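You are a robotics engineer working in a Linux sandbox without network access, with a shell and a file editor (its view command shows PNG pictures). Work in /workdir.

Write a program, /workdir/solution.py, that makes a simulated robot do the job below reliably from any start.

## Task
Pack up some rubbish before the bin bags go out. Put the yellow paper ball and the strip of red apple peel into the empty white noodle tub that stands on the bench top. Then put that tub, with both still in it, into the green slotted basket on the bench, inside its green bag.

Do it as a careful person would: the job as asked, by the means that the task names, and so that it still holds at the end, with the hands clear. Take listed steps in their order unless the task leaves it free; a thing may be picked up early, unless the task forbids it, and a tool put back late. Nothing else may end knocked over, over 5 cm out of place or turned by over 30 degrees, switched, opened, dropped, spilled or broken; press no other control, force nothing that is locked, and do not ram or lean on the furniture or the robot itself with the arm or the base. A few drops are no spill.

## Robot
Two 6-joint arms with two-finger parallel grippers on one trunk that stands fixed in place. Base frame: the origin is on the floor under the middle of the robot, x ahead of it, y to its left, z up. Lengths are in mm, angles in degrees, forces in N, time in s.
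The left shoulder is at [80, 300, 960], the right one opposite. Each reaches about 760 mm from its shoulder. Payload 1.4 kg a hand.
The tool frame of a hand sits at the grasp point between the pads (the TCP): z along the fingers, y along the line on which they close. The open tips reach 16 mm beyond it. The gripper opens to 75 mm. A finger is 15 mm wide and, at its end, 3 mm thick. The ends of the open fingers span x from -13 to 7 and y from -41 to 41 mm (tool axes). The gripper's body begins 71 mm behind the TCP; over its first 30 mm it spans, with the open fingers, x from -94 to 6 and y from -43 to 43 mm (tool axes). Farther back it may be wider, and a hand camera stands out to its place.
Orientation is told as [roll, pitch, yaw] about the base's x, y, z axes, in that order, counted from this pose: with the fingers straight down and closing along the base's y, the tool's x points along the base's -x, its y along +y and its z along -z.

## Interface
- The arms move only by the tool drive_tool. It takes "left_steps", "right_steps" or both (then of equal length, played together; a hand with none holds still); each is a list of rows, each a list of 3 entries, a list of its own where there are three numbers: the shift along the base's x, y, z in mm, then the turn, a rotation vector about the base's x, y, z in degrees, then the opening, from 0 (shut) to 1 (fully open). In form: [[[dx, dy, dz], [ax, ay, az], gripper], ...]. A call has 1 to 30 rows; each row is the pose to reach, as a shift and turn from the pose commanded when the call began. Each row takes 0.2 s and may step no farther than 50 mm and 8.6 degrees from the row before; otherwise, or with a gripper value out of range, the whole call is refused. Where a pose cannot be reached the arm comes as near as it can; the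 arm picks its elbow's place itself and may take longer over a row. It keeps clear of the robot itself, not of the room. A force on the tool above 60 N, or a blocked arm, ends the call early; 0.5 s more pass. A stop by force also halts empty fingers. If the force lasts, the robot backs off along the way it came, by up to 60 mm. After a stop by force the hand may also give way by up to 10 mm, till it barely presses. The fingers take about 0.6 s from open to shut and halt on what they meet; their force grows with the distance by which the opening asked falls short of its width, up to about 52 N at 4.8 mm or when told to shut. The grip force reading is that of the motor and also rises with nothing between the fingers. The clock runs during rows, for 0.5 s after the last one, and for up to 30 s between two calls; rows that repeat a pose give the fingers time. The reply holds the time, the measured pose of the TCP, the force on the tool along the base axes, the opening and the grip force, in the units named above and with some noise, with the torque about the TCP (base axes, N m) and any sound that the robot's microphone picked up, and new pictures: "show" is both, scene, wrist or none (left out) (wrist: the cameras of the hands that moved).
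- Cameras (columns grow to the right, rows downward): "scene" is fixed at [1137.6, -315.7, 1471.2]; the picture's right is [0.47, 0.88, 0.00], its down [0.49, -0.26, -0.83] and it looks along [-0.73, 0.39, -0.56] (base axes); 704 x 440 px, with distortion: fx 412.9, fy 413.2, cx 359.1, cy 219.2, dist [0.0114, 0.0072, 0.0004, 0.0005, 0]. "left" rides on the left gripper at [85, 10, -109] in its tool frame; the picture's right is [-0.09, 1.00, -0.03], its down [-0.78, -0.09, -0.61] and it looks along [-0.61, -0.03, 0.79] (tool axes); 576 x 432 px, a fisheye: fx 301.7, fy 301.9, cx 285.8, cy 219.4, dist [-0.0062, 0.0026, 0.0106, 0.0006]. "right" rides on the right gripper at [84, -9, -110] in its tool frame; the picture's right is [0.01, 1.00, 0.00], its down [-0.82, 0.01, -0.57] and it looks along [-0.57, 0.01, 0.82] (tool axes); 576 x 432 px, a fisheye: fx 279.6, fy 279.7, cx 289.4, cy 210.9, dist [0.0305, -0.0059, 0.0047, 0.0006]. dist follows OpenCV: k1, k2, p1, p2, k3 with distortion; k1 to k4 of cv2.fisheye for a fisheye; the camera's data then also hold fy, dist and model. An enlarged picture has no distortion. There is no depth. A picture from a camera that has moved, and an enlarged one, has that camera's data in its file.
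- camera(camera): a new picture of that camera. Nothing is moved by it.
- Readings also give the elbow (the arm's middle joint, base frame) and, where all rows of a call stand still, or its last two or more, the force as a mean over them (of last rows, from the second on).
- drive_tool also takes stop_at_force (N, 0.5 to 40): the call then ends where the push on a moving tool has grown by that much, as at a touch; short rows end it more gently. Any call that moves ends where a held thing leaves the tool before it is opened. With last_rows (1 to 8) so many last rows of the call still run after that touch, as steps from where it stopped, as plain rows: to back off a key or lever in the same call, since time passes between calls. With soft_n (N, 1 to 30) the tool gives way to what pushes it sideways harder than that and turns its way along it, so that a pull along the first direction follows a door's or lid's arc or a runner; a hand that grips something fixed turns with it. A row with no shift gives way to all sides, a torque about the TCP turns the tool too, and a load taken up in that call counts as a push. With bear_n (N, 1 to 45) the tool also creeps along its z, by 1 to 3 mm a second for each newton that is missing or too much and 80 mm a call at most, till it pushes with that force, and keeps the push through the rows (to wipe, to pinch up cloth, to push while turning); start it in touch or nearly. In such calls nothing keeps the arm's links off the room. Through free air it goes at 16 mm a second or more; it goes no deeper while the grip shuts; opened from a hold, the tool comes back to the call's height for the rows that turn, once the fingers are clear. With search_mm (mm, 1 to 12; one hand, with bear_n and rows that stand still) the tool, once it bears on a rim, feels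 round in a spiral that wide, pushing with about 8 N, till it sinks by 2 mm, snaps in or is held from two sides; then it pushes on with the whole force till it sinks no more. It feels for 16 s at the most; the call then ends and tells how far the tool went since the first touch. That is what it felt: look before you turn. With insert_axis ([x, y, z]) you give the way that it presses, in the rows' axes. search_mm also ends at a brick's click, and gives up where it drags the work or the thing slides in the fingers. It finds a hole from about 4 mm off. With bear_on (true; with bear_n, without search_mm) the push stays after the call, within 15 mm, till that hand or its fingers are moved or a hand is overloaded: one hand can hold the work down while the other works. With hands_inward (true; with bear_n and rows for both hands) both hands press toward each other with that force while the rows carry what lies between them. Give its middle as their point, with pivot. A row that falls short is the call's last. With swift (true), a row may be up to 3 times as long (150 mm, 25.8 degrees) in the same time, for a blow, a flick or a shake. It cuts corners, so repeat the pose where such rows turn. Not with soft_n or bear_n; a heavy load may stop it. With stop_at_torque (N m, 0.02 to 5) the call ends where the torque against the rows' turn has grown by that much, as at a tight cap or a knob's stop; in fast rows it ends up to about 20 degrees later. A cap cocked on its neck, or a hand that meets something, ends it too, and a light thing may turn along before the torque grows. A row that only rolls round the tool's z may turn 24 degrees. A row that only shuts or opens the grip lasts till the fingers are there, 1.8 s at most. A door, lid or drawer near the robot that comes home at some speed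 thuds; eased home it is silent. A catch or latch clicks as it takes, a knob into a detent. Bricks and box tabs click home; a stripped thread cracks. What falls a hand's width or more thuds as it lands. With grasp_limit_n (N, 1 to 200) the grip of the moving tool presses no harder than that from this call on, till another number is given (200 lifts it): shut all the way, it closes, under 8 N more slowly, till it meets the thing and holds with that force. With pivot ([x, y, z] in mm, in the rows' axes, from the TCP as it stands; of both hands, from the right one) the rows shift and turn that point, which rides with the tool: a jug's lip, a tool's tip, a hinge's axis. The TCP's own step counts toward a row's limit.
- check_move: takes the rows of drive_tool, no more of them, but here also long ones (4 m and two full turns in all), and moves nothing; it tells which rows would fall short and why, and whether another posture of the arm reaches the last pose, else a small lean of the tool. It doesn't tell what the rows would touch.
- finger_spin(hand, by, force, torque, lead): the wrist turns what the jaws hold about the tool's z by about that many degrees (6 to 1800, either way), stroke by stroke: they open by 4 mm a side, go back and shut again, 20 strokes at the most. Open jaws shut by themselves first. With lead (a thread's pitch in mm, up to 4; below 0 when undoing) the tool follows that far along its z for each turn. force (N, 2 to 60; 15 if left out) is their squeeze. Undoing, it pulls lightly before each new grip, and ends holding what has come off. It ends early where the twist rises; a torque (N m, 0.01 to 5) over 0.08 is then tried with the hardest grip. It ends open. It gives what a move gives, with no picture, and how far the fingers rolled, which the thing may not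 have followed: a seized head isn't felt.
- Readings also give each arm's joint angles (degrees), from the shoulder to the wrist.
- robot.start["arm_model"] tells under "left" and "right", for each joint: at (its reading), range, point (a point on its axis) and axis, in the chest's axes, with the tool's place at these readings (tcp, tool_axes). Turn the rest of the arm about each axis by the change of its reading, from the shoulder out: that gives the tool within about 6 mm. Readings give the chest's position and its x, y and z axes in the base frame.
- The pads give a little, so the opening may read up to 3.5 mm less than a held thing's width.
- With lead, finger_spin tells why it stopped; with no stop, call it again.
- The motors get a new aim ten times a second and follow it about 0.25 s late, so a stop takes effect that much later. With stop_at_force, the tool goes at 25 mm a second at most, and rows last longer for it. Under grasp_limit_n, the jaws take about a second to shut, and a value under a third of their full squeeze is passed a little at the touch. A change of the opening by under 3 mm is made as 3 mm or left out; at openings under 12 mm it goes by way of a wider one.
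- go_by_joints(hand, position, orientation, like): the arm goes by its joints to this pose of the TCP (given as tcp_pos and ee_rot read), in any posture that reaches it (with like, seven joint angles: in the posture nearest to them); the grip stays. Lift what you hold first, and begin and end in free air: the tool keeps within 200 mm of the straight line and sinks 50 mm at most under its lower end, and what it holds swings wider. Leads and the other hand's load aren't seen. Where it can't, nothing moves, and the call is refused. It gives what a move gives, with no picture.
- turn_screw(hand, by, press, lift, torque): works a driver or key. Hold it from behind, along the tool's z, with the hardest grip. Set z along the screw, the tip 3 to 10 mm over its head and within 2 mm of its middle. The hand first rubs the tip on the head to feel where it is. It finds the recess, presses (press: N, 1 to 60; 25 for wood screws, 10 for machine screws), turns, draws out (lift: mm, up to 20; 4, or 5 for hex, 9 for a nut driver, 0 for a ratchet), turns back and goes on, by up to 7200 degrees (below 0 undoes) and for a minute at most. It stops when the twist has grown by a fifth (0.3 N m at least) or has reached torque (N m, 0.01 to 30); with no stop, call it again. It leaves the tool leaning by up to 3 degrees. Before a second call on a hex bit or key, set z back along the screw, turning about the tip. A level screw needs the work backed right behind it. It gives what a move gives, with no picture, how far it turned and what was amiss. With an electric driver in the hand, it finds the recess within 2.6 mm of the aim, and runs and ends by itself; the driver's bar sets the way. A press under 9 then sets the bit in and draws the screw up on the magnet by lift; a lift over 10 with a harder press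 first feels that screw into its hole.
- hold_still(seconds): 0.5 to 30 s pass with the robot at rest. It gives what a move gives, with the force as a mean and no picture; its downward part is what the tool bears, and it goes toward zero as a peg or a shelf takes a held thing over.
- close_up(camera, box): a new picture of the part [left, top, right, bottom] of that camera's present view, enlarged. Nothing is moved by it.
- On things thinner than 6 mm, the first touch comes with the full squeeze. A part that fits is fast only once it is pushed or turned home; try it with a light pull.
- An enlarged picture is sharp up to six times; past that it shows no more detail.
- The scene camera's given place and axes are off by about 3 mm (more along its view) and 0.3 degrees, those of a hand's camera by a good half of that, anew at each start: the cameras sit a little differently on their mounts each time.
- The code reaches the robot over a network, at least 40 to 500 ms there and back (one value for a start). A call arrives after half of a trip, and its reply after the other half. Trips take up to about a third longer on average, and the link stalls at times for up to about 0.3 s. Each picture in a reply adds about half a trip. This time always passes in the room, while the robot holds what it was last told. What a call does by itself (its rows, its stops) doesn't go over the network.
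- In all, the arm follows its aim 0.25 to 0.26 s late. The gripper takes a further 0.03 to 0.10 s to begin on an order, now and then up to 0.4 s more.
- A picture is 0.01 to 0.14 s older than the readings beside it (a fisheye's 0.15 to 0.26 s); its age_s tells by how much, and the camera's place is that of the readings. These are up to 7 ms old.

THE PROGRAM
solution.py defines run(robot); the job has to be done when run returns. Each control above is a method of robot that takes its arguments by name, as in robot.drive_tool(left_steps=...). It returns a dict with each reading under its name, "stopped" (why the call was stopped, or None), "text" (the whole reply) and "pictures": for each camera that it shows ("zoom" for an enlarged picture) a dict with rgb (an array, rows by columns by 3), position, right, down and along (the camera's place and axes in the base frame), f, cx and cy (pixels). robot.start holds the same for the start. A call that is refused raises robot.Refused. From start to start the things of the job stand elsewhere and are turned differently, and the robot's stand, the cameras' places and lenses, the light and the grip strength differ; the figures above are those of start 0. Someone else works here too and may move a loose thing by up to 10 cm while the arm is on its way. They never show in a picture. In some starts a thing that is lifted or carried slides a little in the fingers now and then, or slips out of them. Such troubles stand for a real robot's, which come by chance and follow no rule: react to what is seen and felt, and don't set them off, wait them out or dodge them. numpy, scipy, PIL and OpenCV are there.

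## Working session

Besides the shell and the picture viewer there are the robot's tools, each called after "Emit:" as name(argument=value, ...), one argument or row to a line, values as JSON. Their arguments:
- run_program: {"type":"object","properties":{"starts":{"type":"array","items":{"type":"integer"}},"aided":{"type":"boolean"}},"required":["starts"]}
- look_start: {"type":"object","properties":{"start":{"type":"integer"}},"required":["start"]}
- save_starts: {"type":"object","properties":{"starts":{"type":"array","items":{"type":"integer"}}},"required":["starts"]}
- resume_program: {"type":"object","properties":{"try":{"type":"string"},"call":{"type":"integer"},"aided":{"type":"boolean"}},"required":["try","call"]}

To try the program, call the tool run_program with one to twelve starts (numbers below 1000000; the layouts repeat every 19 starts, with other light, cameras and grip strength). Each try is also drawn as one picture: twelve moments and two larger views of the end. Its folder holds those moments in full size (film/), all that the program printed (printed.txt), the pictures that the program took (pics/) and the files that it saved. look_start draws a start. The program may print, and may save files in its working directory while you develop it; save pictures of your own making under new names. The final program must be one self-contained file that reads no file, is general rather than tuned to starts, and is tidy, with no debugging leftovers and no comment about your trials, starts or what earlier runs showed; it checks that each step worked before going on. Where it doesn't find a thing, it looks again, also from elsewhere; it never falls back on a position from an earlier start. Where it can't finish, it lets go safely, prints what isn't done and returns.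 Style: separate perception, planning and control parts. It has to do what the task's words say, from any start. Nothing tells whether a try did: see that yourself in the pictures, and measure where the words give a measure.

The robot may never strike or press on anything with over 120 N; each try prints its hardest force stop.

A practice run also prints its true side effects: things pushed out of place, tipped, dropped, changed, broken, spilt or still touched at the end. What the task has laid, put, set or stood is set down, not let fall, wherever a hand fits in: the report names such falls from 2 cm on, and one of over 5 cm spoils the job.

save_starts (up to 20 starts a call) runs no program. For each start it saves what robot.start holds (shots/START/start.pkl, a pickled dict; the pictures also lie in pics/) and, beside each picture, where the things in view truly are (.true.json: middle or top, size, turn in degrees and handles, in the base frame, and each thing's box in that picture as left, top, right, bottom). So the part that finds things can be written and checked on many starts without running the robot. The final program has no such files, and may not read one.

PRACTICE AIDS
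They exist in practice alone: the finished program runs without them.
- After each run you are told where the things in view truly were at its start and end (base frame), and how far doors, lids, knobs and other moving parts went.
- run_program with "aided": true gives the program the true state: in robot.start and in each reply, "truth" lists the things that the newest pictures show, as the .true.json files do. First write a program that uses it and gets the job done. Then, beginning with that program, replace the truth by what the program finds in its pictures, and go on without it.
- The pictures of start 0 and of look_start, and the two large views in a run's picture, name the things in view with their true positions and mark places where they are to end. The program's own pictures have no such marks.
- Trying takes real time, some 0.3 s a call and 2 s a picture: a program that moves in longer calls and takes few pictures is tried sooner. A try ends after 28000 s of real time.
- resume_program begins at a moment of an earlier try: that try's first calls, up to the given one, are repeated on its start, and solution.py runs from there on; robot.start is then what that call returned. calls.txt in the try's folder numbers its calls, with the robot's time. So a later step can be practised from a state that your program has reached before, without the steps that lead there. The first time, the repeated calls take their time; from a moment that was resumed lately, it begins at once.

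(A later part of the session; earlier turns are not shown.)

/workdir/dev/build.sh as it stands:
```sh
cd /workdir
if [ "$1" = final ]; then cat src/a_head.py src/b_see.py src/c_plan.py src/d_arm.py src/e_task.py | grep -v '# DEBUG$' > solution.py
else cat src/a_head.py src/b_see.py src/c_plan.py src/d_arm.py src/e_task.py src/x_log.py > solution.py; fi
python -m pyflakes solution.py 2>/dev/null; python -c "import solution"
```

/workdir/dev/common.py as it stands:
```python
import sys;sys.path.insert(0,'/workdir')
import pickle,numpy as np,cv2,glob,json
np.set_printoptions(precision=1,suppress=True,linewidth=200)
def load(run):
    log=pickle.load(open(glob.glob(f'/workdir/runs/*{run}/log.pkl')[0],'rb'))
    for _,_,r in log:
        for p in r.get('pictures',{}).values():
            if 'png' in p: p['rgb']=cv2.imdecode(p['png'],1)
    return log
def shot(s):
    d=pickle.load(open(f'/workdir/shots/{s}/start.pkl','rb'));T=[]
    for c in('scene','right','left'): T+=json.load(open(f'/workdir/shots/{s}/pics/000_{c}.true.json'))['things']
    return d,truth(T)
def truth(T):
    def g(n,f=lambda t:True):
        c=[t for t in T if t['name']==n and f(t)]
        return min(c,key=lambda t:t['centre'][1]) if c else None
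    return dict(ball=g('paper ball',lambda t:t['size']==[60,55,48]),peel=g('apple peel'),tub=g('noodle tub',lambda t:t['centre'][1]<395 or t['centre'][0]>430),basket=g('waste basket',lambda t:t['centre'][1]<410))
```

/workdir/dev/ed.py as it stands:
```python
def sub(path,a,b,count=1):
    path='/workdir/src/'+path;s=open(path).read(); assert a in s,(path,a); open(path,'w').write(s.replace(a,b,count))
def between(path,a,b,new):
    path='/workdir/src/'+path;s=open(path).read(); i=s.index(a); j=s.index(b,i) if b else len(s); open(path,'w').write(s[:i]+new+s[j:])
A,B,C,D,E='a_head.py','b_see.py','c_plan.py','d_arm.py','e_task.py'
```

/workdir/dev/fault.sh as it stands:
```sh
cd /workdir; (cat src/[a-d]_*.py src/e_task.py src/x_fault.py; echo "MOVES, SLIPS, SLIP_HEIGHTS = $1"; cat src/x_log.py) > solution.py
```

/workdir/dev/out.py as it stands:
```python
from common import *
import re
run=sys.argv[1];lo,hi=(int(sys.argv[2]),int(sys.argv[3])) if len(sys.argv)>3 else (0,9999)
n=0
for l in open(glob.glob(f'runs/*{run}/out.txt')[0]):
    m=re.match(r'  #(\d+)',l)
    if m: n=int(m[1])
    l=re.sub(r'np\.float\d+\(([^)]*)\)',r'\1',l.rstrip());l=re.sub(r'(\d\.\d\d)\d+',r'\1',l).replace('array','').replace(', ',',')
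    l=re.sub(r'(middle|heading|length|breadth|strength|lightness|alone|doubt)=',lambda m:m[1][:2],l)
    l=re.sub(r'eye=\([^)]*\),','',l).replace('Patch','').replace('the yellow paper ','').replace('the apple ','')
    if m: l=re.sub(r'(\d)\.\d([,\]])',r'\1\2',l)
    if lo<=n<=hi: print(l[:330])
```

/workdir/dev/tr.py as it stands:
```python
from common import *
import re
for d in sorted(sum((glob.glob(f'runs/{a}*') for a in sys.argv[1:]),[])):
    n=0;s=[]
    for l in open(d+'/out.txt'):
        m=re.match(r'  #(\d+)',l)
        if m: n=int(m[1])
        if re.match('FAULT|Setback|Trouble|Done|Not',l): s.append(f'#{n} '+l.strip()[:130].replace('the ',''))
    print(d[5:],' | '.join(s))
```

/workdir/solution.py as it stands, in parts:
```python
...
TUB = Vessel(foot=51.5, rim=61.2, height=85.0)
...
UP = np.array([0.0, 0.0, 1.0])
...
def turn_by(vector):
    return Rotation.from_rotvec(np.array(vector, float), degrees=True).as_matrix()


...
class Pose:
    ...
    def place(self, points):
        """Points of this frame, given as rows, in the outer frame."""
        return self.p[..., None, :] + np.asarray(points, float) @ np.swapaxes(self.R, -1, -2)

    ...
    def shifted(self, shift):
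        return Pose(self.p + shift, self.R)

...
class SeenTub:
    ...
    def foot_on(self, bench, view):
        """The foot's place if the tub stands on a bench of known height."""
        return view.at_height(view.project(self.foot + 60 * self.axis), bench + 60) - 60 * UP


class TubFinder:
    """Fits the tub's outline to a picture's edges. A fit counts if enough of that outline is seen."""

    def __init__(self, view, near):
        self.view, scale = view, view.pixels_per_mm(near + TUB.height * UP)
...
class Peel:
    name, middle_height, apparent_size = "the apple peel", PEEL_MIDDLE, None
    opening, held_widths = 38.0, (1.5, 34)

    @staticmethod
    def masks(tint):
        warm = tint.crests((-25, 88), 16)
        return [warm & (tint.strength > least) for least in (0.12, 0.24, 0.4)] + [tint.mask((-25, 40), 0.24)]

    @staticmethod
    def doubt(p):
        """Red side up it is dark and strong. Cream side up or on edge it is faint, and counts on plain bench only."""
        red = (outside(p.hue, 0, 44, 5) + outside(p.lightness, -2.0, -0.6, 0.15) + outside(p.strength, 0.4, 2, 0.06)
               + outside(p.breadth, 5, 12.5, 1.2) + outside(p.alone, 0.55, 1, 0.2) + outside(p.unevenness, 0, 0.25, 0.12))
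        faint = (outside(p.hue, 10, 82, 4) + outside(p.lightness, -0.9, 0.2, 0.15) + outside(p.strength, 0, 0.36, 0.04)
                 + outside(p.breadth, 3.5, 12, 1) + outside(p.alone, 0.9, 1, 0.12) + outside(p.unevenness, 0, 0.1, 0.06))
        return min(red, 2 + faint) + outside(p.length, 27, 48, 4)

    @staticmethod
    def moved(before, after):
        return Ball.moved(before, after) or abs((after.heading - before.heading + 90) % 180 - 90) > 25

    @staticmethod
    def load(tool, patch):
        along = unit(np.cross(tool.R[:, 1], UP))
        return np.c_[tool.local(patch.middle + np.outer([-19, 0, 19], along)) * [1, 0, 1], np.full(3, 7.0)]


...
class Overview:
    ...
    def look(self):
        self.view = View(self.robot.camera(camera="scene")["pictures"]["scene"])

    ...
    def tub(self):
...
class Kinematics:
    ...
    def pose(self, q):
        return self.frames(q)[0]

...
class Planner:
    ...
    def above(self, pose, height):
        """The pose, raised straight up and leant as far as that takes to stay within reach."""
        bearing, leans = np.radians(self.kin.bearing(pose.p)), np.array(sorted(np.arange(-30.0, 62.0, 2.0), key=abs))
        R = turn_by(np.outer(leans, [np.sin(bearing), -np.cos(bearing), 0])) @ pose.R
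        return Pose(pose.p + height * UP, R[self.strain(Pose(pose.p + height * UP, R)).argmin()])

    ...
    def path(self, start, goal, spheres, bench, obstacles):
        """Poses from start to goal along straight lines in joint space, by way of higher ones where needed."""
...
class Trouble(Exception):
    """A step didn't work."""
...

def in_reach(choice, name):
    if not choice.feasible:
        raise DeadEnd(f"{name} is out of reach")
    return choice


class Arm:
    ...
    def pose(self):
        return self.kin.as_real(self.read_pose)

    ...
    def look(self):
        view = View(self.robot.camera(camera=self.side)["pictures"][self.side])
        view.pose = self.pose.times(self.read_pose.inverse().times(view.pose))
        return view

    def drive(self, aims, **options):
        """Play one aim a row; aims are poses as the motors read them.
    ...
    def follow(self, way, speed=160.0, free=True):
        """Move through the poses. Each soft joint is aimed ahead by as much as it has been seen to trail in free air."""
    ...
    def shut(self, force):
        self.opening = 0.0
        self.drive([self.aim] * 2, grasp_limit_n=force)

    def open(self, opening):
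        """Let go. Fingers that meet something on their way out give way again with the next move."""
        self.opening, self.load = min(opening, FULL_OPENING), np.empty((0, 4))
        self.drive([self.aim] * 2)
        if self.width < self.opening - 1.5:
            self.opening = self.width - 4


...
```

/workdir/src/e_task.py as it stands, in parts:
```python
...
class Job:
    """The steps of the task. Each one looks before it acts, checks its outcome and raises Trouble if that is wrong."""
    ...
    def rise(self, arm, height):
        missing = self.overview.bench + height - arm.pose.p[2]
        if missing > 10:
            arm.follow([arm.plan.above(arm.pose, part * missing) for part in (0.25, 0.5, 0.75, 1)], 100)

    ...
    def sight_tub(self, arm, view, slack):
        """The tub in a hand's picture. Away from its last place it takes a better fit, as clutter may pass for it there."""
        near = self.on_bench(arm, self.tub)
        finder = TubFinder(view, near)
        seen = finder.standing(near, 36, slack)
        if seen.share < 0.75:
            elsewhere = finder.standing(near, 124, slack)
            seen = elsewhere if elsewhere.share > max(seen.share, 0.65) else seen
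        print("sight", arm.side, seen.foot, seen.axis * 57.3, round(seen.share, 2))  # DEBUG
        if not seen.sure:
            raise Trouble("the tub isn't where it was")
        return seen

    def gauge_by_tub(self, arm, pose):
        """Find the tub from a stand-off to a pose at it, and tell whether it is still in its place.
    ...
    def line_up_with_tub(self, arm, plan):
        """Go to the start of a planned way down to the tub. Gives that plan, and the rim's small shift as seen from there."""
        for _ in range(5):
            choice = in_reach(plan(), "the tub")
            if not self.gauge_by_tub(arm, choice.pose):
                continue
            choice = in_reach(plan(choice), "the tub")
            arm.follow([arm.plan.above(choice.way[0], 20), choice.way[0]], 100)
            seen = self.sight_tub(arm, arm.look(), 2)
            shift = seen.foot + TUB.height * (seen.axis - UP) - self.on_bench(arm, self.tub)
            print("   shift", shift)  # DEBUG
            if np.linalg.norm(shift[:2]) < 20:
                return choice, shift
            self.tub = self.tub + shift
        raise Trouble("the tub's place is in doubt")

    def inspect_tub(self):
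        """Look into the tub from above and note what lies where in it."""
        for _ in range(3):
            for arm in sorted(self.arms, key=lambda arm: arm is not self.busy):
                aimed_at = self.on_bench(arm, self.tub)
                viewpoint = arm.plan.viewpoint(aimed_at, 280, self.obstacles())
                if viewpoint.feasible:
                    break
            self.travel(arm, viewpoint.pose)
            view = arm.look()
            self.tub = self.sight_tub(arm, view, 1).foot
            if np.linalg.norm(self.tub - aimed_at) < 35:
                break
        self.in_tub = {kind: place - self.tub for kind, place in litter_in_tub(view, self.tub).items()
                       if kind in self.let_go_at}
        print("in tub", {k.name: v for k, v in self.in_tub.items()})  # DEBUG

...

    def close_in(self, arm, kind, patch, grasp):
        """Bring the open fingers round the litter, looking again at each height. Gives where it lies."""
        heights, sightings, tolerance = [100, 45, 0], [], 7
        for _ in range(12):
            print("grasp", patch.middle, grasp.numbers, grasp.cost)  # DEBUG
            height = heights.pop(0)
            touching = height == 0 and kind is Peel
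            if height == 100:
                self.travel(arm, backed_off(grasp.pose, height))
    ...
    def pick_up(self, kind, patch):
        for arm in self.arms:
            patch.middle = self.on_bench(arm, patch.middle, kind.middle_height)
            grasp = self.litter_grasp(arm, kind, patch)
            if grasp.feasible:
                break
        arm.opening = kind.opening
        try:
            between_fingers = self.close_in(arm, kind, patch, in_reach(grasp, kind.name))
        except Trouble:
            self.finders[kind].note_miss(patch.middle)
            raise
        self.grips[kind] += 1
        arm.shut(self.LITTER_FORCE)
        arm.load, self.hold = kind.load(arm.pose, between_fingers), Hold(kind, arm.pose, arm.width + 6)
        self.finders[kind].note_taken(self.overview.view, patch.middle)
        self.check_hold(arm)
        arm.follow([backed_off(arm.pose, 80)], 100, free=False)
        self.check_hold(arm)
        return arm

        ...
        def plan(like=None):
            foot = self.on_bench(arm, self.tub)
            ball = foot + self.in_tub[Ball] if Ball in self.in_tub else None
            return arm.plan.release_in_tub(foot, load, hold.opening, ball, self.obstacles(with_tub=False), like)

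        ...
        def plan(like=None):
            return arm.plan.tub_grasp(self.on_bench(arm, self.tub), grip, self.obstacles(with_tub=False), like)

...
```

```bash
cd /workdir/dev; python - <<'X'
from ed import *
sub(D,'''def in_reach(choice, name):''','''class TubGone(Trouble):
    """A hand's camera doesn't show the tub."""


def in_reach(choice, name):''')
sub(E,'''raise Trouble("the tub isn't where it was")''','''raise TubGone("the tub isn't where it was")''')
between(E,'''        for _ in range(5):
            choice = in_reach(plan(), "the tub")''','''            shift = seen.foot + TUB.height''','''        for _ in range(5):
            try:
                choice = in_reach(plan(), "the tub")
                if not self.gauge_by_tub(arm, choice.pose):
                    continue
                choice = in_reach(plan(choice), "the tub")
                arm.follow([arm.plan.above(choice.way[0], 20), choice.way[0]], 100)
                seen = self.sight_tub(arm, arm.look(), 2)
            except TubGone:
                print("FAULT-HANDLED tub gone")  # DEBUG
                self.rise(arm, 150)
                self.look_down_on_tub()
                continue
''')
sub(E,'''    def inspect_tub(self):
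        """Look into the tub from above and note what lies where in it."""
''','''    def look_down_on_tub(self):
        """Find the tub from high above its last place. Gives the picture."""
''')
sub(E,'''                break
        self.in_tub = {kind: place''','''                break
        return view

    def inspect_tub(self):
        """Note what lies where in the tub."""
        view = self.look_down_on_tub()
        self.in_tub = {kind: place''')
sub(E,'''    def close_in(self''','''    def ease_off_edge(self, arm):
        """Fingers that stop too wide for the peel may have caught the bench's edge: rise till they close over it."""
        start = arm.pose.p[2]
        for _ in range(14):
            if arm.width < Peel.widest or arm.pose.p[2] > start + 6:
                break
            arm.drive([arm.aim.shifted(2 * UP)] * 5)

    def close_in(self''')
sub(E,'''        arm.shut(self.LITTER_FORCE)
        arm.load, self.hold''','''        arm.shut(self.LITTER_FORCE)
        if kind is Peel:
            self.ease_off_edge(arm)
        arm.load, self.hold''')
sub(B,'''    opening, held_widths = 38.0, (1.5, 34)''','''    opening, held_widths, widest = 38.0, (1.5, 34), 16.0''')
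X
cd ..; cat > src/x_resume.py <<'X'


_plain = run
def run(robot):
    """practice harness: carry on from a resumed moment with the ball in the tub"""
    start = dict(robot.start); pictures = {}
    for c in ("scene", "left", "right"):
        pictures[c] = robot.camera(camera=c)["pictures"][c]
    start.update(robot.hold_still(seconds=0.5)); start["pictures"] = {k: dict(v) for k, v in pictures.items()}
    start.setdefault("arm_model", MODEL); robot.start = start
    init = Job.__init__
    def my_init(job, robot):
        init(job, robot); job.in_tub = {Ball: np.array([16.6, -8.1, 28.])}; job.let_go_at[Ball] = np.array([447., 130, 800])
        job.right.kin.skew = turn_by([2.6, 1.4, 0])
    Job.__init__ = my_init
    _plain(robot)
X
python - <<'X'
import sys; sys.path.insert(0,'dev')
from common import *
import json
m=load('029_start39')[0][2]['arm_model']
open('src/x_resume.py','a').write('MODEL = '+json.dumps(m,default=lambda a:a.tolist())+'\n')
X
cat src/[a-d]_*.py src/e_task.py src/x_resume.py src/x_log.py > solution.py; python -c "import solution"; sed -n '92,96p;130,134p' runs/029_start39/calls.txt | cut -c1-120
```

```text
92 162.4 s drive_tool
93 164.4 s drive_tool
94 167.9 s drive_tool
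95 168.2 s camera
96 169.2 s close_up
130 227.3 s drive_tool
131 229.0 s drive_tool
132 232.4 s drive_tool
133 232.6 s camera
134 233.7 s close_upTraceback (most recent call last):
  File "<string>", line 1, in <module>
    import solution
  File "/workdir/solution.py", line 1776, in <module>
    MODEL = {"left": {"at": [-0.3, 7.34, 0.0, 117.43, 55.8, 90.35, -0.23], "range": [[-148.0, 173.0], [-88.0, 118.0], [0.0, 0.0], [2.0, 175.0], [-88.0, 88.0], [2.0, 178.0], [-118.0, 118.0]], "point": [[60.0, 300.0, -40.9], [80.0, 300.1, 0.0], [80.0, 300.1, 0.0], [113.7, 300.3, 261.8], [349.2, 301.5, 171.4], [387.9, 301.7, 97.0], [348.1, 301.7, 62.1]], "axis": [[0.0, 0.0, -1.0], [-0.0052, 1.0, 0.0], [0.0, 0.0, 0.0], [-0.0052, 1.0, 0.0], [-0.0052, 1.0, 0.0], [0.9999, 0.0052, -0.0099], [0.01, -0.0061, 0.9999]], "slides": [false, false, false, false, false, false, false], "tcp": [302.8, 302.5, -68.4], "tool_axes": [[-1.0, -0.0013, 0.01], [-0.0012, 1.0, 0.0061], [-0.01, 0.0061, -0.9999]]}, "right": {"at": [-0.32, 26.81, 0.0, 93.51, 60.54, 89.63, -0.23], "range": [[-148.0, 173.0], [-88.0, 118.0], [0.0, 0.0], [2.0, 175.0], [-88.0, 88.0], [2.0, 178.0], [-118.0, 118.0]], "point": [[60.0, -300.0, -40.9], [80.0, -300.1, 0.0], [80.0, -300.1, 0.0], [199.1, -300.7, 235.6], [440.8, -302.1, 163.8], [479.2, -302.3, 89.2], [439.2, -301.9, 54.5]], "axis": [[0.0, 0.0, 1.0], [0.0055, 1.0, 0.0], [0.0, 0.0, 0.0], [0.0055, 1.0, 0.0], [0.0055, 1.0, 0.0], [-0.9999, 0.0055, 0.015], [-0.015, 0.0065, -0.9999]], "slides": [false, false, false, false, false, false, false], "tcp": [393.2, -301.0, -75.9], "tool_axes": [[-0.9999, 0.0015, 0.015], [0.0016, 1.0, 0.0064], [-0.015, 0.0065, -0.9999]]}}
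                                                                                                                                                                                                                                                                                                                                                                                                                                                                                                                                             ^^^^^
NameError: name 'false' is not defined. Did you mean: 'False'?
```

Emit:
resume_program(
  try="029_start39",
  call=94,
  aided=true,
)

```text
start 39: the program crashed; ended at 168 s after 0 calls; force stops 0; side effects: none; picture: runs/030_start39/film.png
truly, at the start (base frame, mm): paper ball middle [624.0, -26.0, 790.0], turned -125.0 degrees; noodle tub middle [447.0, 133.0, 809.0], turned -178.0 degrees; apple peel middle [462.0, -55.0, 772.0], turned -40.0 degrees; waste basket middle [550.0, 353.0, 872.0], turned 42.0 degrees; green basket's bag middle [548.0, 354.0, 905.0]; green basket's bag drawstring middle [550.0, 362.0, 908.0]; black bin's bag middle [372.0, 591.0, 912.0]; black waste bin middle [370.0, 596.0, 886.0], turned 42.0 degrees; black bin's bag drawstring middle [373.0, 594.0, 935.0]; outer folded bag strip middle [698.0, 191.0, 778.0], its own corners [[580.0, 164.0, 767.0], [660.0, 75.0, 767.0], [739.0, 147.0, 767.0], [659.0, 236.0, 767.0]], 37% lying open; bin bag roll middle [713.0, 204.0, 785.0], turned -48.0 degrees; inner folded bag strip middle [713.0, 204.0, 783.0], its own corners [[659.0, 236.0, 767.0], [740.0, 147.0, 767.0], [756.0, 162.0, 767.0], [675.0, 251.0, 767.0]], 15% lying open
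truly, at the end (base frame, mm): paper ball middle [463.0, 126.0, 794.0], turned -122.0 degrees; noodle tub middle [444.0, 132.0, 809.0], turned -176.0 degrees; apple peel middle [446.0, -72.0, 771.0], turned -40.0 degrees; waste basket middle [550.0, 353.0, 872.0], turned 42.0 degrees; green basket's bag middle [548.0, 354.0, 905.0]; green basket's bag drawstring middle [550.0, 362.0, 908.0]; black bin's bag drawstring middle [373.0, 594.0, 935.0]; black bin's bag middle [372.0, 591.0, 912.0]; black waste bin middle [370.0, 596.0, 886.0], turned 42.0 degrees
Traceback (most recent call last):
  File "solution.py", line 1776, in <module>
    MODEL = {"left": {"at": [-0.3, 7.34, 0.0, 117.43, 55.8, 90.35, -0.23], "range": [[-148.0, 173.0], [-88.0, 118.0], [0.0, 0.0], [2.0, 175.0], [-88.0, 88.0], [2.0, 178.0], [-118.0, 118.0]], "point": [[60.0, 300.0, -40.9], [80.0, 300.1, 0.0], [80.0, 300.1, 0.0], [113.7, 300.3, 261.8], [349.2, 301.5, 171.4], [387.9, 301.7, 97.0], [348.1, 301.7, 62.1]], "axis": [[0.0, 0.0, -1.0], [-0.0052, 1.0, 0.0], [0.0, 0.0, 0.0], [-0.0052, 1.0, 0.0], [-0.0052, 1.0, 0.0], [0.9999, 0.0052, -0.0099], [0.01, -0.0061, 0.9999]], "slides": [false, false, false, false, false, false, false], "tcp": [302.8, 302.5, -68.4], "tool_axes": [[-1.0, -0.0013, 0.01], [-0.0012, 1.0, 0.0061], [-0.01, 0.0061, -0.9999]]}, "right": {"at": [-0.32, 26.81, 0.0, 93.51, 60.54, 89.63, -0.23], "range": [[-148.0, 173.0], [-88.0, 118.0], [0.0, 0.0], [2.0, 175.0], [-88.0, 88.0], [2.0, 178.0], [-118.0, 118.0]], "point": [[60.0, -300.0, -40.9], [80.0, -300.1, 0.0], [80.0, -300.1, 0.0], [199.1, -300.7, 235.6], [440.8, -302.1, 163.8], [479.2, -302.3, 89.2], [439.2, -301.9, 54.5]], "axis": [[0.0, 0.0, 1.0], [0.0055, 1.0, 0.0], [0.0, 0.0, 0.0], [0.0055, 1.0, 0.0], [0.0055, 1.0, 0.0], [-0.9999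, 0.0055, 0.015], [-0.015, 0.0065, -0.9999]], "slides": [false, false, false, false, false, false, false], "tcp": [393.2, -301.0, -75.9], "tool_axes": [[-0.9999, 0.0015, 0.015], [0.0016, 1.0, 0.0064], [-0.015, 0.0065, -0.9999]]}}
                                                                                                                                                                                                                                                                                                                                                                                                                                                                                                                                             ^^^^^
NameError: name 'false' is not defined. Did you mean: 'False'?
```

```bash
cd /workdir; sed -i 's/false/False/g' src/x_resume.py; cat src/[a-d]_*.py src/e_task.py src/x_resume.py src/x_log.py > solution.py; python -c "import solution"
```

```text
(no output)
```

Emit:
resume_program(
  try="029_start39",
  call=94,
  aided=true,
)

```text
start 39: the program ran to its end; ended at 288 s after 68 calls; force stops 0; side effects: none; picture: runs/031_start39/film.png
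truly, at the start (base frame, mm): paper ball middle [624.0, -26.0, 790.0], turned -125.0 degrees; noodle tub middle [447.0, 133.0, 809.0], turned -178.0 degrees; apple peel middle [462.0, -55.0, 772.0], turned -40.0 degrees; waste basket middle [550.0, 353.0, 872.0], turned 42.0 degrees; green basket's bag middle [548.0, 354.0, 905.0]; green basket's bag drawstring middle [550.0, 362.0, 908.0]; black bin's bag middle [372.0, 591.0, 912.0]; black waste bin middle [370.0, 596.0, 886.0], turned 42.0 degrees; black bin's bag drawstring middle [373.0, 594.0, 935.0]; outer folded bag strip middle [698.0, 191.0, 778.0], its own corners [[580.0, 164.0, 767.0], [660.0, 75.0, 767.0], [739.0, 147.0, 767.0], [659.0, 236.0, 767.0]], 37% lying open; bin bag roll middle [713.0, 204.0, 785.0], turned -48.0 degrees; inner folded bag strip middle [713.0, 204.0, 783.0], its own corners [[659.0, 236.0, 767.0], [740.0, 147.0, 767.0], [756.0, 162.0, 767.0], [675.0, 251.0, 767.0]], 15% lying open
truly, at the end (base frame, mm): paper ball middle [535.0, 342.0, 823.0], turned -129.0 degrees; noodle tub middle [548.0, 357.0, 834.0], turned -150.0 degrees; apple peel middle [516.0, 363.0, 797.0], turned 61.0 degrees; waste basket middle [549.0, 354.0, 872.0], turned 42.0 degrees; green basket's bag drawstring middle [553.0, 362.0, 914.0]; black bin's bag drawstring middle [373.0, 594.0, 935.0]; green basket's bag middle [548.0, 354.0, 890.0]; black bin's bag middle [372.0, 591.0, 912.0]; black waste bin middle [370.0, 596.0, 886.0], turned 42.0 degrees
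truly, parts that move: spray bottle trigger turns from 0 (shut) to 20 (open) degrees: -0 at the start, -0 to -0 on the way, -0 at the end
```

Emit:
resume_program(
  try="029_start39",
  call=113,
  aided=true,
)

```text
start 39: the program ran to its end; ended at 331 s after 72 calls; force stops 0; side effects: none; picture: runs/032_start39/film.png
truly, at the start (base frame, mm): paper ball middle [624.0, -26.0, 790.0], turned -125.0 degrees; noodle tub middle [447.0, 133.0, 809.0], turned -178.0 degrees; apple peel middle [462.0, -55.0, 772.0], turned -40.0 degrees; waste basket middle [550.0, 353.0, 872.0], turned 42.0 degrees; green basket's bag middle [548.0, 354.0, 905.0]; green basket's bag drawstring middle [550.0, 362.0, 908.0]; black bin's bag middle [372.0, 591.0, 912.0]; black waste bin middle [370.0, 596.0, 886.0], turned 42.0 degrees; black bin's bag drawstring middle [373.0, 594.0, 935.0]; outer folded bag strip middle [698.0, 191.0, 778.0], its own corners [[580.0, 164.0, 767.0], [660.0, 75.0, 767.0], [739.0, 147.0, 767.0], [659.0, 236.0, 767.0]], 37% lying open; bin bag roll middle [713.0, 204.0, 785.0], turned -48.0 degrees; inner folded bag strip middle [713.0, 204.0, 783.0], its own corners [[659.0, 236.0, 767.0], [740.0, 147.0, 767.0], [756.0, 162.0, 767.0], [675.0, 251.0, 767.0]], 15% lying open
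truly, at the end (base frame, mm): paper ball middle [535.0, 341.0, 816.0], turned -144.0 degrees; noodle tub middle [548.0, 358.0, 828.0], turned -152.0 degrees; apple peel middle [516.0, 365.0, 791.0], turned 69.0 degrees; waste basket middle [548.0, 357.0, 872.0], turned 42.0 degrees; green basket's bag drawstring middle [552.0, 366.0, 914.0]; black bin's bag drawstring middle [373.0, 594.0, 935.0]; green basket's bag middle [547.0, 357.0, 891.0]; black bin's bag middle [372.0, 591.0, 912.0]; black waste bin middle [370.0, 596.0, 886.0], turned 42.0 degrees
truly, parts that move: spray bottle trigger turns from 0 (shut) to 20 (open) degrees: -0 at the start, -0 to -0 on the way, -0 at the end
```

```bash
cd /workdir; python dev/tr.py 031; python dev/tr.py 032; python dev/out.py 031_start39 18 30 | grep -v "^sight\|^grasp"; python dev/out.py 032_start39 18 34| grep -v "^sight\|^grasp"; sh dev/fault.sh "True, (), (0,1)"; python -c "import solution"
```

```text
031_start39 #67 Done.
032_start39 #71 Done.
  #18 t187.4 r n3 d[-0,0,-6] p[434,-74,783] r[-0,-9,-41] F[0,0,1] w37.2 g0.2
touch 8 -4.68 [-0.1  1.1 -8.3]
  #19 t188.7 r n3 d[1,1,-6] p[434,-74,781] r[-0,-9,-41] F[-2,-1,3] w37.2 g0.1
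touch 14 -8.28 [ -0.4   1.6 -10.4]
  #20 t190.2 r n4 d[-3,-2,-8] p[434,-74,781] r[-0,-9,-41] F[1,1,7] w37.2 g0.9
touch 20 -10.38 [ -0.4   1.2 -10.6]
in tool [-2.   1.6  9.9]
  #22 t192.2 r n4 d[6,6,45] p[433,-73,800] r[-0,-9,-41] F[-0,-0,-1] w37.2 g0.1
  #23 t194.0 r n5 d[1,-9,-32] p[439,-79,781] r[-1,-9,-40] F[-2,-0,2] w37.2 g0.1
  #24 t195.3 r n3 d[2,5,-3] p[439,-78,781] r[-1,-9,-40] F[0,-0,3] w37.2 g0.7
touch 2 0.09 [-1.6  0.2  0.2]
  #25 t196.6 r n3 d[-4,-2,-10] p[439,-78,781] r[-1,-9,-40] F[1,1,7] w37.2 g1.1
touch 8 0.19 [-1.6 -0.2 -0.1]
in tool [4.6 1.8 9. ]
  #27 t200.0 r n2 d[0,0,0] p[430,-86,781] r[-3,-9,-39] F[0,0,7] w10.5 g19.7
  #28 t202.2 r n7 d[-8,2,104] p[426,-82,860] r[-3,-9,-39] F[1,0,-2] w10.5 g20.0
  #29 t207.2 r n18 d[16,150,79] p[446,71,948] r[14,-26,39] F[-7,-6,-2] w10.5 g18.8
   foot [447.8 127.9 756.9] skew [ 1.8 -2.7  0.1]
  #18 t219.9 r n3 d[-4,-2,-9] p[424,-85,781] r[-1,-9,-39] F[-0,-0,1] w38.0 g0.1
touch 8 -4.13 [ -1.6  -0.6 -10.5]
  #19 t221.3 r n3 d[4,3,-4] p[424,-85,780] r[-1,-9,-39] F[-4,-2,2] w37.8 g0.0
touch 14 -10.53 [ -2.2  -0.7 -11.8]
  #20 t222.6 r n3 d[-4,-2,-9] p[423,-85,779] r[-1,-9,-39] F[-3,-1,7] w37.8 g0.2
touch 20 -11.83 [ -2.5  -0.7 -12.1]
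in tool [-3.3  4.9 10. ]
  #22 t224.6 r n4 d[3,5,44] p[423,-84,799] r[-1,-9,-39] F[0,-0,-2] w38.0 g0.1
  #23 t226.3 r n5 d[4,-7,-32] p[432,-88,781] r[-1,-9,-38] F[2,3,1] w38.0 g0.0
  #24 t227.6 r n3 d[3,4,-3] p[431,-87,779] r[-1,-9,-38] F[-4,-2,2] w37.8 g0.0
touch 2 1.75 [-2.1 -0.2 -0. ]
  #25 t229.0 r n3 d[-1,-2,-8] p[431,-87,779] r[-1,-9,-38] F[-0,0,5] w37.8 g0.1
touch 8 -0.04 [-1.8 -1.   0.1]
in tool [4.7 2.4 9. ]
  #27 t235.3 r n2 d[0,0,0] p[434,-85,779] r[-0,-9,-38] F[-3,-0,5] w27.7 g11.1
  #28 t237.1 r n5 d[0,0,2] p[434,-85,779] r[-0,-9,-38] F[-2,-1,4] w27.3 g8.9
  #29 t238.8 r n5 d[0,0,2] p[434,-85,779] r[-0,-9,-38] F[-2,-1,3] w27.3 g7.5
  #30 t240.5 r n5 d[0,0,2] p[434,-85,779] r[-0,-9,-38] F[-2,-1,4] w27.3 g7.6
  #31 t242.3 r n5 d[0,0,2] p[434,-85,779] r[-0,-9,-38] F[-2,-2,2] w26.9 g6.4
  #32 t244.0 r n5 d[0,0,2] p[431,-89,780] r[-1,-9,-38] F[1,1,2] w16.2 g5.6
  #33 t245.7 r n5 d[0,0,2] p[429,-90,780] r[-2,-9,-38] F[-1,-1,2] w10.9 g12.6
  #34 t247.7 r n6 d[-6,5,92] p[425,-86,861] r[-1,-9,-38] F[-2,-2,-2] w10.9 g11.5
```

Emit:
run_program(
  starts=[39,32,31,58,49,60],
  aided=true,
)

```text
start 39: the program ran to its end; ended at 193 s after 97 calls; force stops 0; side effects: none; picture: runs/033_start39/film.png
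truly, at the start (base frame, mm): paper ball middle [624.0, -26.0, 790.0], turned -125.0 degrees; noodle tub middle [447.0, 133.0, 809.0], turned -178.0 degrees; apple peel middle [462.0, -55.0, 772.0], turned -40.0 degrees; waste basket middle [550.0, 353.0, 872.0], turned 42.0 degrees; green basket's bag middle [548.0, 354.0, 905.0]; green basket's bag drawstring middle [550.0, 362.0, 908.0]; black bin's bag middle [372.0, 591.0, 912.0]; black waste bin middle [370.0, 596.0, 886.0], turned 42.0 degrees; black bin's bag drawstring middle [373.0, 594.0, 935.0]; outer folded bag strip middle [698.0, 191.0, 778.0], its own corners [[580.0, 164.0, 767.0], [660.0, 75.0, 767.0], [739.0, 147.0, 767.0], [659.0, 236.0, 767.0]], 37% lying open; bin bag roll middle [713.0, 204.0, 785.0], turned -48.0 degrees; inner folded bag strip middle [713.0, 204.0, 783.0], its own corners [[659.0, 236.0, 767.0], [740.0, 147.0, 767.0], [756.0, 162.0, 767.0], [675.0, 251.0, 767.0]], 15% lying open
truly, at the end (base frame, mm): paper ball middle [546.0, 369.0, 813.0], turned -84.0 degrees; noodle tub middle [548.0, 364.0, 829.0], turned -146.0 degrees; apple peel middle [513.0, 368.0, 794.0], turned 78.0 degrees; waste basket middle [548.0, 363.0, 872.0], turned 43.0 degrees; green basket's bag drawstring middle [551.0, 375.0, 915.0]; black bin's bag drawstring middle [373.0, 594.0, 935.0]; green basket's bag middle [547.0, 364.0, 892.0]; black bin's bag middle [372.0, 591.0, 912.0]; black waste bin middle [370.0, 596.0, 886.0], turned 42.0 degrees
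truly, parts that move: spray bottle trigger turns from 0 (shut) to 20 (open) degrees: -0 at the start, -0 to -0 on the way, -0 at the end

start 32: the program ran to its end; ended at 229 s after 133 calls; force stops 0; side effects: none; picture: runs/033_start32/film.png
truly, at the start (base frame, mm): paper ball middle [543.0, 4.0, 792.0], turned -53.0 degrees; noodle tub middle [386.0, 90.0, 810.0], turned 131.0 degrees; apple peel middle [491.0, -142.0, 773.0], turned 52.0 degrees; waste basket middle [426.0, 361.0, 873.0], turned 51.0 degrees; outer folded bag strip middle [597.0, 222.0, 780.0], its own corners [[483.0, 178.0, 768.0], [576.0, 102.0, 768.0], [644.0, 185.0, 768.0], [551.0, 261.0, 768.0]], 37% lying open; bin bag roll middle [610.0, 237.0, 787.0], turned -39.0 degrees; inner folded bag strip middle [609.0, 237.0, 784.0], its own corners [[551.0, 261.0, 768.0], [644.0, 185.0, 768.0], [658.0, 202.0, 769.0], [565.0, 278.0, 769.0]], 15% lying open; green basket's bag middle [424.0, 361.0, 906.0]; green basket's bag drawstring middle [425.0, 370.0, 908.0]; paper ball middle [690.0, 66.0, 790.0], turned -17.0 degrees; sponge middle [688.0, 327.0, 784.0]; orange peel middle [741.0, 172.0, 774.0], turned 40.0 degrees; spray bottle middle [659.0, 491.0, 903.0], turned -139.0 degrees; paper cup middle [823.0, 282.0, 824.0], turned 71.0 degrees; spray bottle trigger middle [687.0, 515.0, 993.0], turned to -0.0 degrees (shut 0.0, open 20.0); water bottle middle [837.0, 447.0, 874.0], turned 91.0 degrees
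truly, at the end (base frame, mm): paper ball middle [447.0, 360.0, 819.0], turned -77.0 degrees; noodle tub middle [428.0, 358.0, 835.0], turned 163.0 degrees; apple peel middle [396.0, 375.0, 804.0], turned 71.0 degrees; waste basket middle [426.0, 361.0, 873.0], turned 51.0 degrees; green basket's bag drawstring middle [427.0, 370.0, 913.0]; green basket's bag middle [424.0, 361.0, 894.0]; black bin's bag drawstring middle [216.0, 573.0, 937.0]; black bin's bag middle [215.0, 570.0, 913.0]; black waste bin middle [212.0, 574.0, 888.0], turned 51.0 degrees; noodle tub middle [215.0, 567.0, 817.0], turned 91.0 degrees
truly, parts that move: spray bottle trigger turns from 0 (shut) to 20 (open) degrees: -0 at the start, -0 to -0 on the way, -0 at the end

start 31: the program ran to its end; ended at 170 s after 96 calls; force stops 0; side effects: none; picture: runs/033_start31/film.png
truly, at the start (base frame, mm): paper ball middle [646.0, -160.0, 791.0], turned -127.0 degrees; noodle tub middle [407.0, 55.0, 810.0], turned -142.0 degrees; apple peel middle [422.0, -84.0, 773.0], turned -147.0 degrees; waste basket middle [471.0, 264.0, 873.0], turned 42.0 degrees; black bin's bag drawstring middle [293.0, 504.0, 936.0]; black bin's bag middle [292.0, 501.0, 913.0]; black waste bin middle [290.0, 506.0, 887.0], turned 42.0 degrees; noodle tub middle [291.0, 498.0, 816.0], turned 83.0 degrees; greasy napkin middle [292.0, 497.0, 807.0], turned 167.0 degrees; green basket's bag drawstring middle [471.0, 273.0, 909.0]; green basket's bag middle [469.0, 265.0, 906.0]; waste basket middle [574.0, 521.0, 873.0], turned 42.0 degrees; paper ball middle [690.0, -65.0, 789.0], turned -25.0 degrees; fresh bag drawstring middle [-27.0, 727.0, 780.0]
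truly, at the end (base frame, mm): paper ball middle [455.0, 264.0, 827.0], turned -79.0 degrees; noodle tub middle [472.0, 256.0, 845.0], turned -115.0 degrees; apple peel middle [478.0, 272.0, 801.0], turned -40.0 degrees; waste basket middle [471.0, 263.0, 873.0], turned 42.0 degrees; black bin's bag drawstring middle [293.0, 504.0, 936.0]; green basket's bag drawstring middle [466.0, 262.0, 922.0]; black bin's bag middle [292.0, 501.0, 913.0]; green basket's bag middle [467.0, 263.0, 892.0]; black waste bin middle [290.0, 506.0, 887.0], turned 42.0 degrees; noodle tub middle [291.0, 498.0, 816.0], turned 83.0 degrees; waste basket middle [574.0, 521.0, 873.0], turned 42.0 degrees
truly, parts that move: spray bottle trigger turns from 0 (shut) to 20 (open) degrees: -0 at the start, -0 to -0 on the way, -0 at the end

start 58: the program ran to its end; ended at 209 s after 104 calls; force stops 0; side effects: none; picture: runs/033_start58/film.png
truly, at the start (base frame, mm): paper ball middle [624.0, -26.0, 790.0], turned -125.0 degrees; noodle tub middle [447.0, 133.0, 809.0], turned -178.0 degrees; apple peel middle [462.0, -55.0, 772.0], turned -40.0 degrees; waste basket middle [550.0, 353.0, 872.0], turned 42.0 degrees; green basket's bag middle [548.0, 354.0, 905.0]; green basket's bag drawstring middle [550.0, 362.0, 908.0]; black bin's bag middle [372.0, 591.0, 912.0]; black waste bin middle [370.0, 596.0, 886.0], turned 42.0 degrees; black bin's bag drawstring middle [373.0, 594.0, 935.0]; outer folded bag strip middle [698.0, 191.0, 778.0], its own corners [[580.0, 164.0, 767.0], [660.0, 75.0, 767.0], [739.0, 147.0, 767.0], [659.0, 236.0, 767.0]], 37% lying open; bin bag roll middle [713.0, 204.0, 785.0], turned -48.0 degrees; inner folded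 bag strip middle [713.0, 204.0, 783.0], its own corners [[659.0, 236.0, 767.0], [740.0, 147.0, 767.0], [756.0, 162.0, 767.0], [675.0, 251.0, 767.0]], 15% lying open
truly, at the end (base frame, mm): paper ball middle [534.0, 340.0, 823.0], turned -99.0 degrees; noodle tub middle [550.0, 354.0, 836.0], turned -150.0 degrees; apple peel middle [523.0, 365.0, 796.0], turned 54.0 degrees; waste basket middle [550.0, 354.0, 872.0], turned 42.0 degrees; green basket's bag drawstring middle [550.0, 360.0, 918.0]; black bin's bag drawstring middle [373.0, 594.0, 935.0]; green basket's bag middle [548.0, 355.0, 890.0]; black bin's bag middle [372.0, 591.0, 912.0]; black waste bin middle [370.0, 596.0, 886.0], turned 42.0 degrees
truly, parts that move: spray bottle trigger turns from 0 (shut) to 20 (open) degrees: -0 at the start, -0 to -0 on the way, -0 at the end

start 49: the program ran to its end; ended at 165 s after 95 calls; force stops 0; side effects: none; picture: runs/033_start49/film.png
truly, at the start (base frame, mm): paper ball middle [670.0, -35.0, 786.0], turned -107.0 degrees; noodle tub middle [497.0, 118.0, 805.0], turned -40.0 degrees; apple peel middle [415.0, 48.0, 768.0], turned -147.0 degrees; waste basket middle [540.0, 350.0, 868.0], turned 42.0 degrees; green basket's bag middle [539.0, 351.0, 901.0]; green basket's bag drawstring middle [541.0, 359.0, 904.0]; black bin's bag middle [365.0, 590.0, 908.0]; black waste bin middle [362.0, 594.0, 882.0], turned 42.0 degrees; black bin's bag drawstring middle [366.0, 593.0, 931.0]; outer folded bag strip middle [688.0, 187.0, 774.0], its own corners [[569.0, 161.0, 763.0], [648.0, 71.0, 763.0], [728.0, 143.0, 763.0], [648.0, 232.0, 763.0]], 37% lying open; bin bag roll middle [703.0, 200.0, 781.0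], turned -48.0 degrees; inner folded bag strip middle [702.0, 200.0, 779.0], its own corners [[649.0, 233.0, 763.0], [729.0, 143.0, 763.0], [745.0, 157.0, 763.0], [665.0, 247.0, 763.0]], 15% lying open
truly, at the end (base frame, mm): paper ball middle [517.0, 334.0, 830.0], turned -42.0 degrees; noodle tub middle [538.0, 343.0, 844.0], turned -4.0 degrees; apple peel middle [517.0, 358.0, 800.0], turned -148.0 degrees; waste basket middle [538.0, 350.0, 868.0], turned 42.0 degrees; green basket's bag drawstring middle [534.0, 349.0, 916.0]; green basket's bag middle [534.0, 351.0, 887.0]; black bin's bag drawstring middle [366.0, 593.0, 931.0]; black bin's bag middle [365.0, 590.0, 908.0]; black waste bin middle [362.0, 594.0, 882.0], turned 42.0 degrees
truly, parts that move: spray bottle trigger turns from 0 (shut) to 20 (open) degrees: -0 at the start, -0 to -0 on the way, -0 at the end

start 60: the program ran to its end; ended at 170 s after 97 calls; force stops 0; side effects: none; picture: runs/033_start60/film.png
truly, at the start (base frame, mm): paper ball middle [523.0, -118.0, 787.0], turned -93.0 degrees; noodle tub middle [428.0, 19.0, 806.0], turned -148.0 degrees; apple peel middle [553.0, -202.0, 768.0], turned -54.0 degrees; waste basket middle [532.0, 303.0, 868.0], turned 40.0 degrees; green basket's bag middle [530.0, 304.0, 902.0]; green basket's bag drawstring middle [533.0, 312.0, 904.0]; black bin's bag middle [365.0, 549.0, 908.0]; black waste bin middle [363.0, 553.0, 883.0], turned 40.0 degrees; black bin's bag drawstring middle [366.0, 551.0, 932.0]; outer folded bag strip middle [673.0, 135.0, 775.0], its own corners [[553.0, 113.0, 763.0], [630.0, 21.0, 763.0], [712.0, 89.0, 764.0], [636.0, 181.0, 764.0]], 37% lying open; waste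 basket middle [647.0, 555.0, 868.0], turned 40.0 degrees; bin bag roll middle [689.0, 147.0, 782.0], turned -50.0 degrees; inner folded bag strip middle [689.0, 147.0, 779.0], its own corners [[636.0, 182.0, 763.0], [713.0, 89.0, 764.0], [730.0, 103.0, 764.0], [653.0, 195.0, 764.0]], 15% lying open; paper ball middle [735.0, -36.0, 783.0], turned -28.0 degrees
truly, at the end (base frame, mm): paper ball middle [513.0, 310.0, 813.0], turned 29.0 degrees; noodle tub middle [533.0, 304.0, 826.0], turned -98.0 degrees; apple peel middle [566.0, 307.0, 791.0], turned 95.0 degrees; waste basket middle [534.0, 304.0, 868.0], turned 42.0 degrees; black bin's bag drawstring middle [366.0, 551.0, 932.0]; green basket's bag drawstring middle [533.0, 317.0, 909.0]; black bin's bag middle [365.0, 549.0, 908.0]; green basket's bag middle [532.0, 306.0, 888.0]; black waste bin middle [363.0, 553.0, 883.0], turned 40.0 degrees
truly, parts that move: spray bottle trigger turns from 0 (shut) to 20 (open) degrees: -0 at the start, -0 to -0 on the way, -0 at the end
```

```bash
cd /workdir; python dev/tr.py 033 | sed 's/FAULT moved[^|]*|//g'; sh dev/build.sh final; grep -c "DEBUG\|truth\|FAULT" solution.py; diff old/final_028.py solution.py; cp solution.py old/final_034.py; python - <<'X'
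import random
random.seed(5)
print([random.randrange(100,52000)*19+l for l in (0,1,2,3,8,12,16,11,14,5,7,9)])
print([random.randrange(100,52000)*19+l for l in (4,6,10,13,15,17,18,1,0,12,3,16)])
X
```

```text
033_start31 #3  #31  #62  #68 FAULT-HANDLED tub gone | #95 Done.
033_start32 #3  #12 Setback: yellow paper ball isn't in fingers. | #50  #60 Setback: apple peel isn't in fingers. | #101  #107 FAULT-HANDLED tub gone | #132 Done.
033_start39 #3  #30  #45  #48 FAULT-HANDLED tub gone | #68  #72 FAULT-HANDLED tub gone | #96 Done.
033_start49 #3  #21  #38  #67  #94 Done.
033_start58 #3  #11 Setback: yellow paper ball isn't where it was. | #27  #43  #74  #103 Done.
033_start60 #3  #30  #35 Setback: apple peel isn't where it was. | #67  #71 FAULT-HANDLED tub gone | #96 Done.
0
489c489
<     opening, held_widths = 38.0, (1.5, 34)
---
>     opening, held_widths, widest = 38.0, (1.5, 34), 16.0
1150a1151,1154
> class TubGone(Trouble):
>     """A hand's camera doesn't show the tub."""
> 
> 
1363c1367
<             raise Trouble("the tub isn't where it was")
---
>             raise TubGone("the tub isn't where it was")
1389,1390c1393,1402
<             choice = in_reach(plan(), "the tub")
<             if not self.gauge_by_tub(arm, choice.pose):
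---
>             try:
>                 choice = in_reach(plan(), "the tub")
>                 if not self.gauge_by_tub(arm, choice.pose):
>                     continue
>                 choice = in_reach(plan(choice), "the tub")
>                 arm.follow([arm.plan.above(choice.way[0], 20), choice.way[0]], 100)
>                 seen = self.sight_tub(arm, arm.look(), 2)
>             except TubGone:
>                 self.rise(arm, 150)
>                 self.look_down_on_tub()
1392,1394d1403
<             choice = in_reach(plan(choice), "the tub")
<             arm.follow([arm.plan.above(choice.way[0], 20), choice.way[0]], 100)
<             seen = self.sight_tub(arm, arm.look(), 2)
1401,1402c1410,1411
<     def inspect_tub(self):
<         """Look into the tub from above and note what lies where in it."""
---
>     def look_down_on_tub(self):
>         """Find the tub from high above its last place. Gives the picture."""
1413a1423,1427
>         return view
> 
>     def inspect_tub(self):
>         """Note what lies where in the tub."""
>         view = self.look_down_on_tub()
1468a1483,1490
>     def ease_off_edge(self, arm):
>         """Fingers that stop too wide for the peel may have caught the bench's edge: rise till they close over it."""
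>         start = arm.pose.p[2]
>         for _ in range(14):
>             if arm.width < Peel.widest or arm.pose.p[2] > start + 6:
>                 break
>             arm.drive([arm.aim.shifted(2 * UP)] * 5)
> 
1511a1534,1535
>         if kind is Peel:
>             self.ease_off_edge(arm)
[777518, 319961, 925549, 448327, 861639, 923203, 813805, 661895, 38014, 581690, 968114, 312008]
[809993, 66468, 197211, 142874, 464850, 585977, 308939, 476008, 678965, 128870, 716550, 312376]
```

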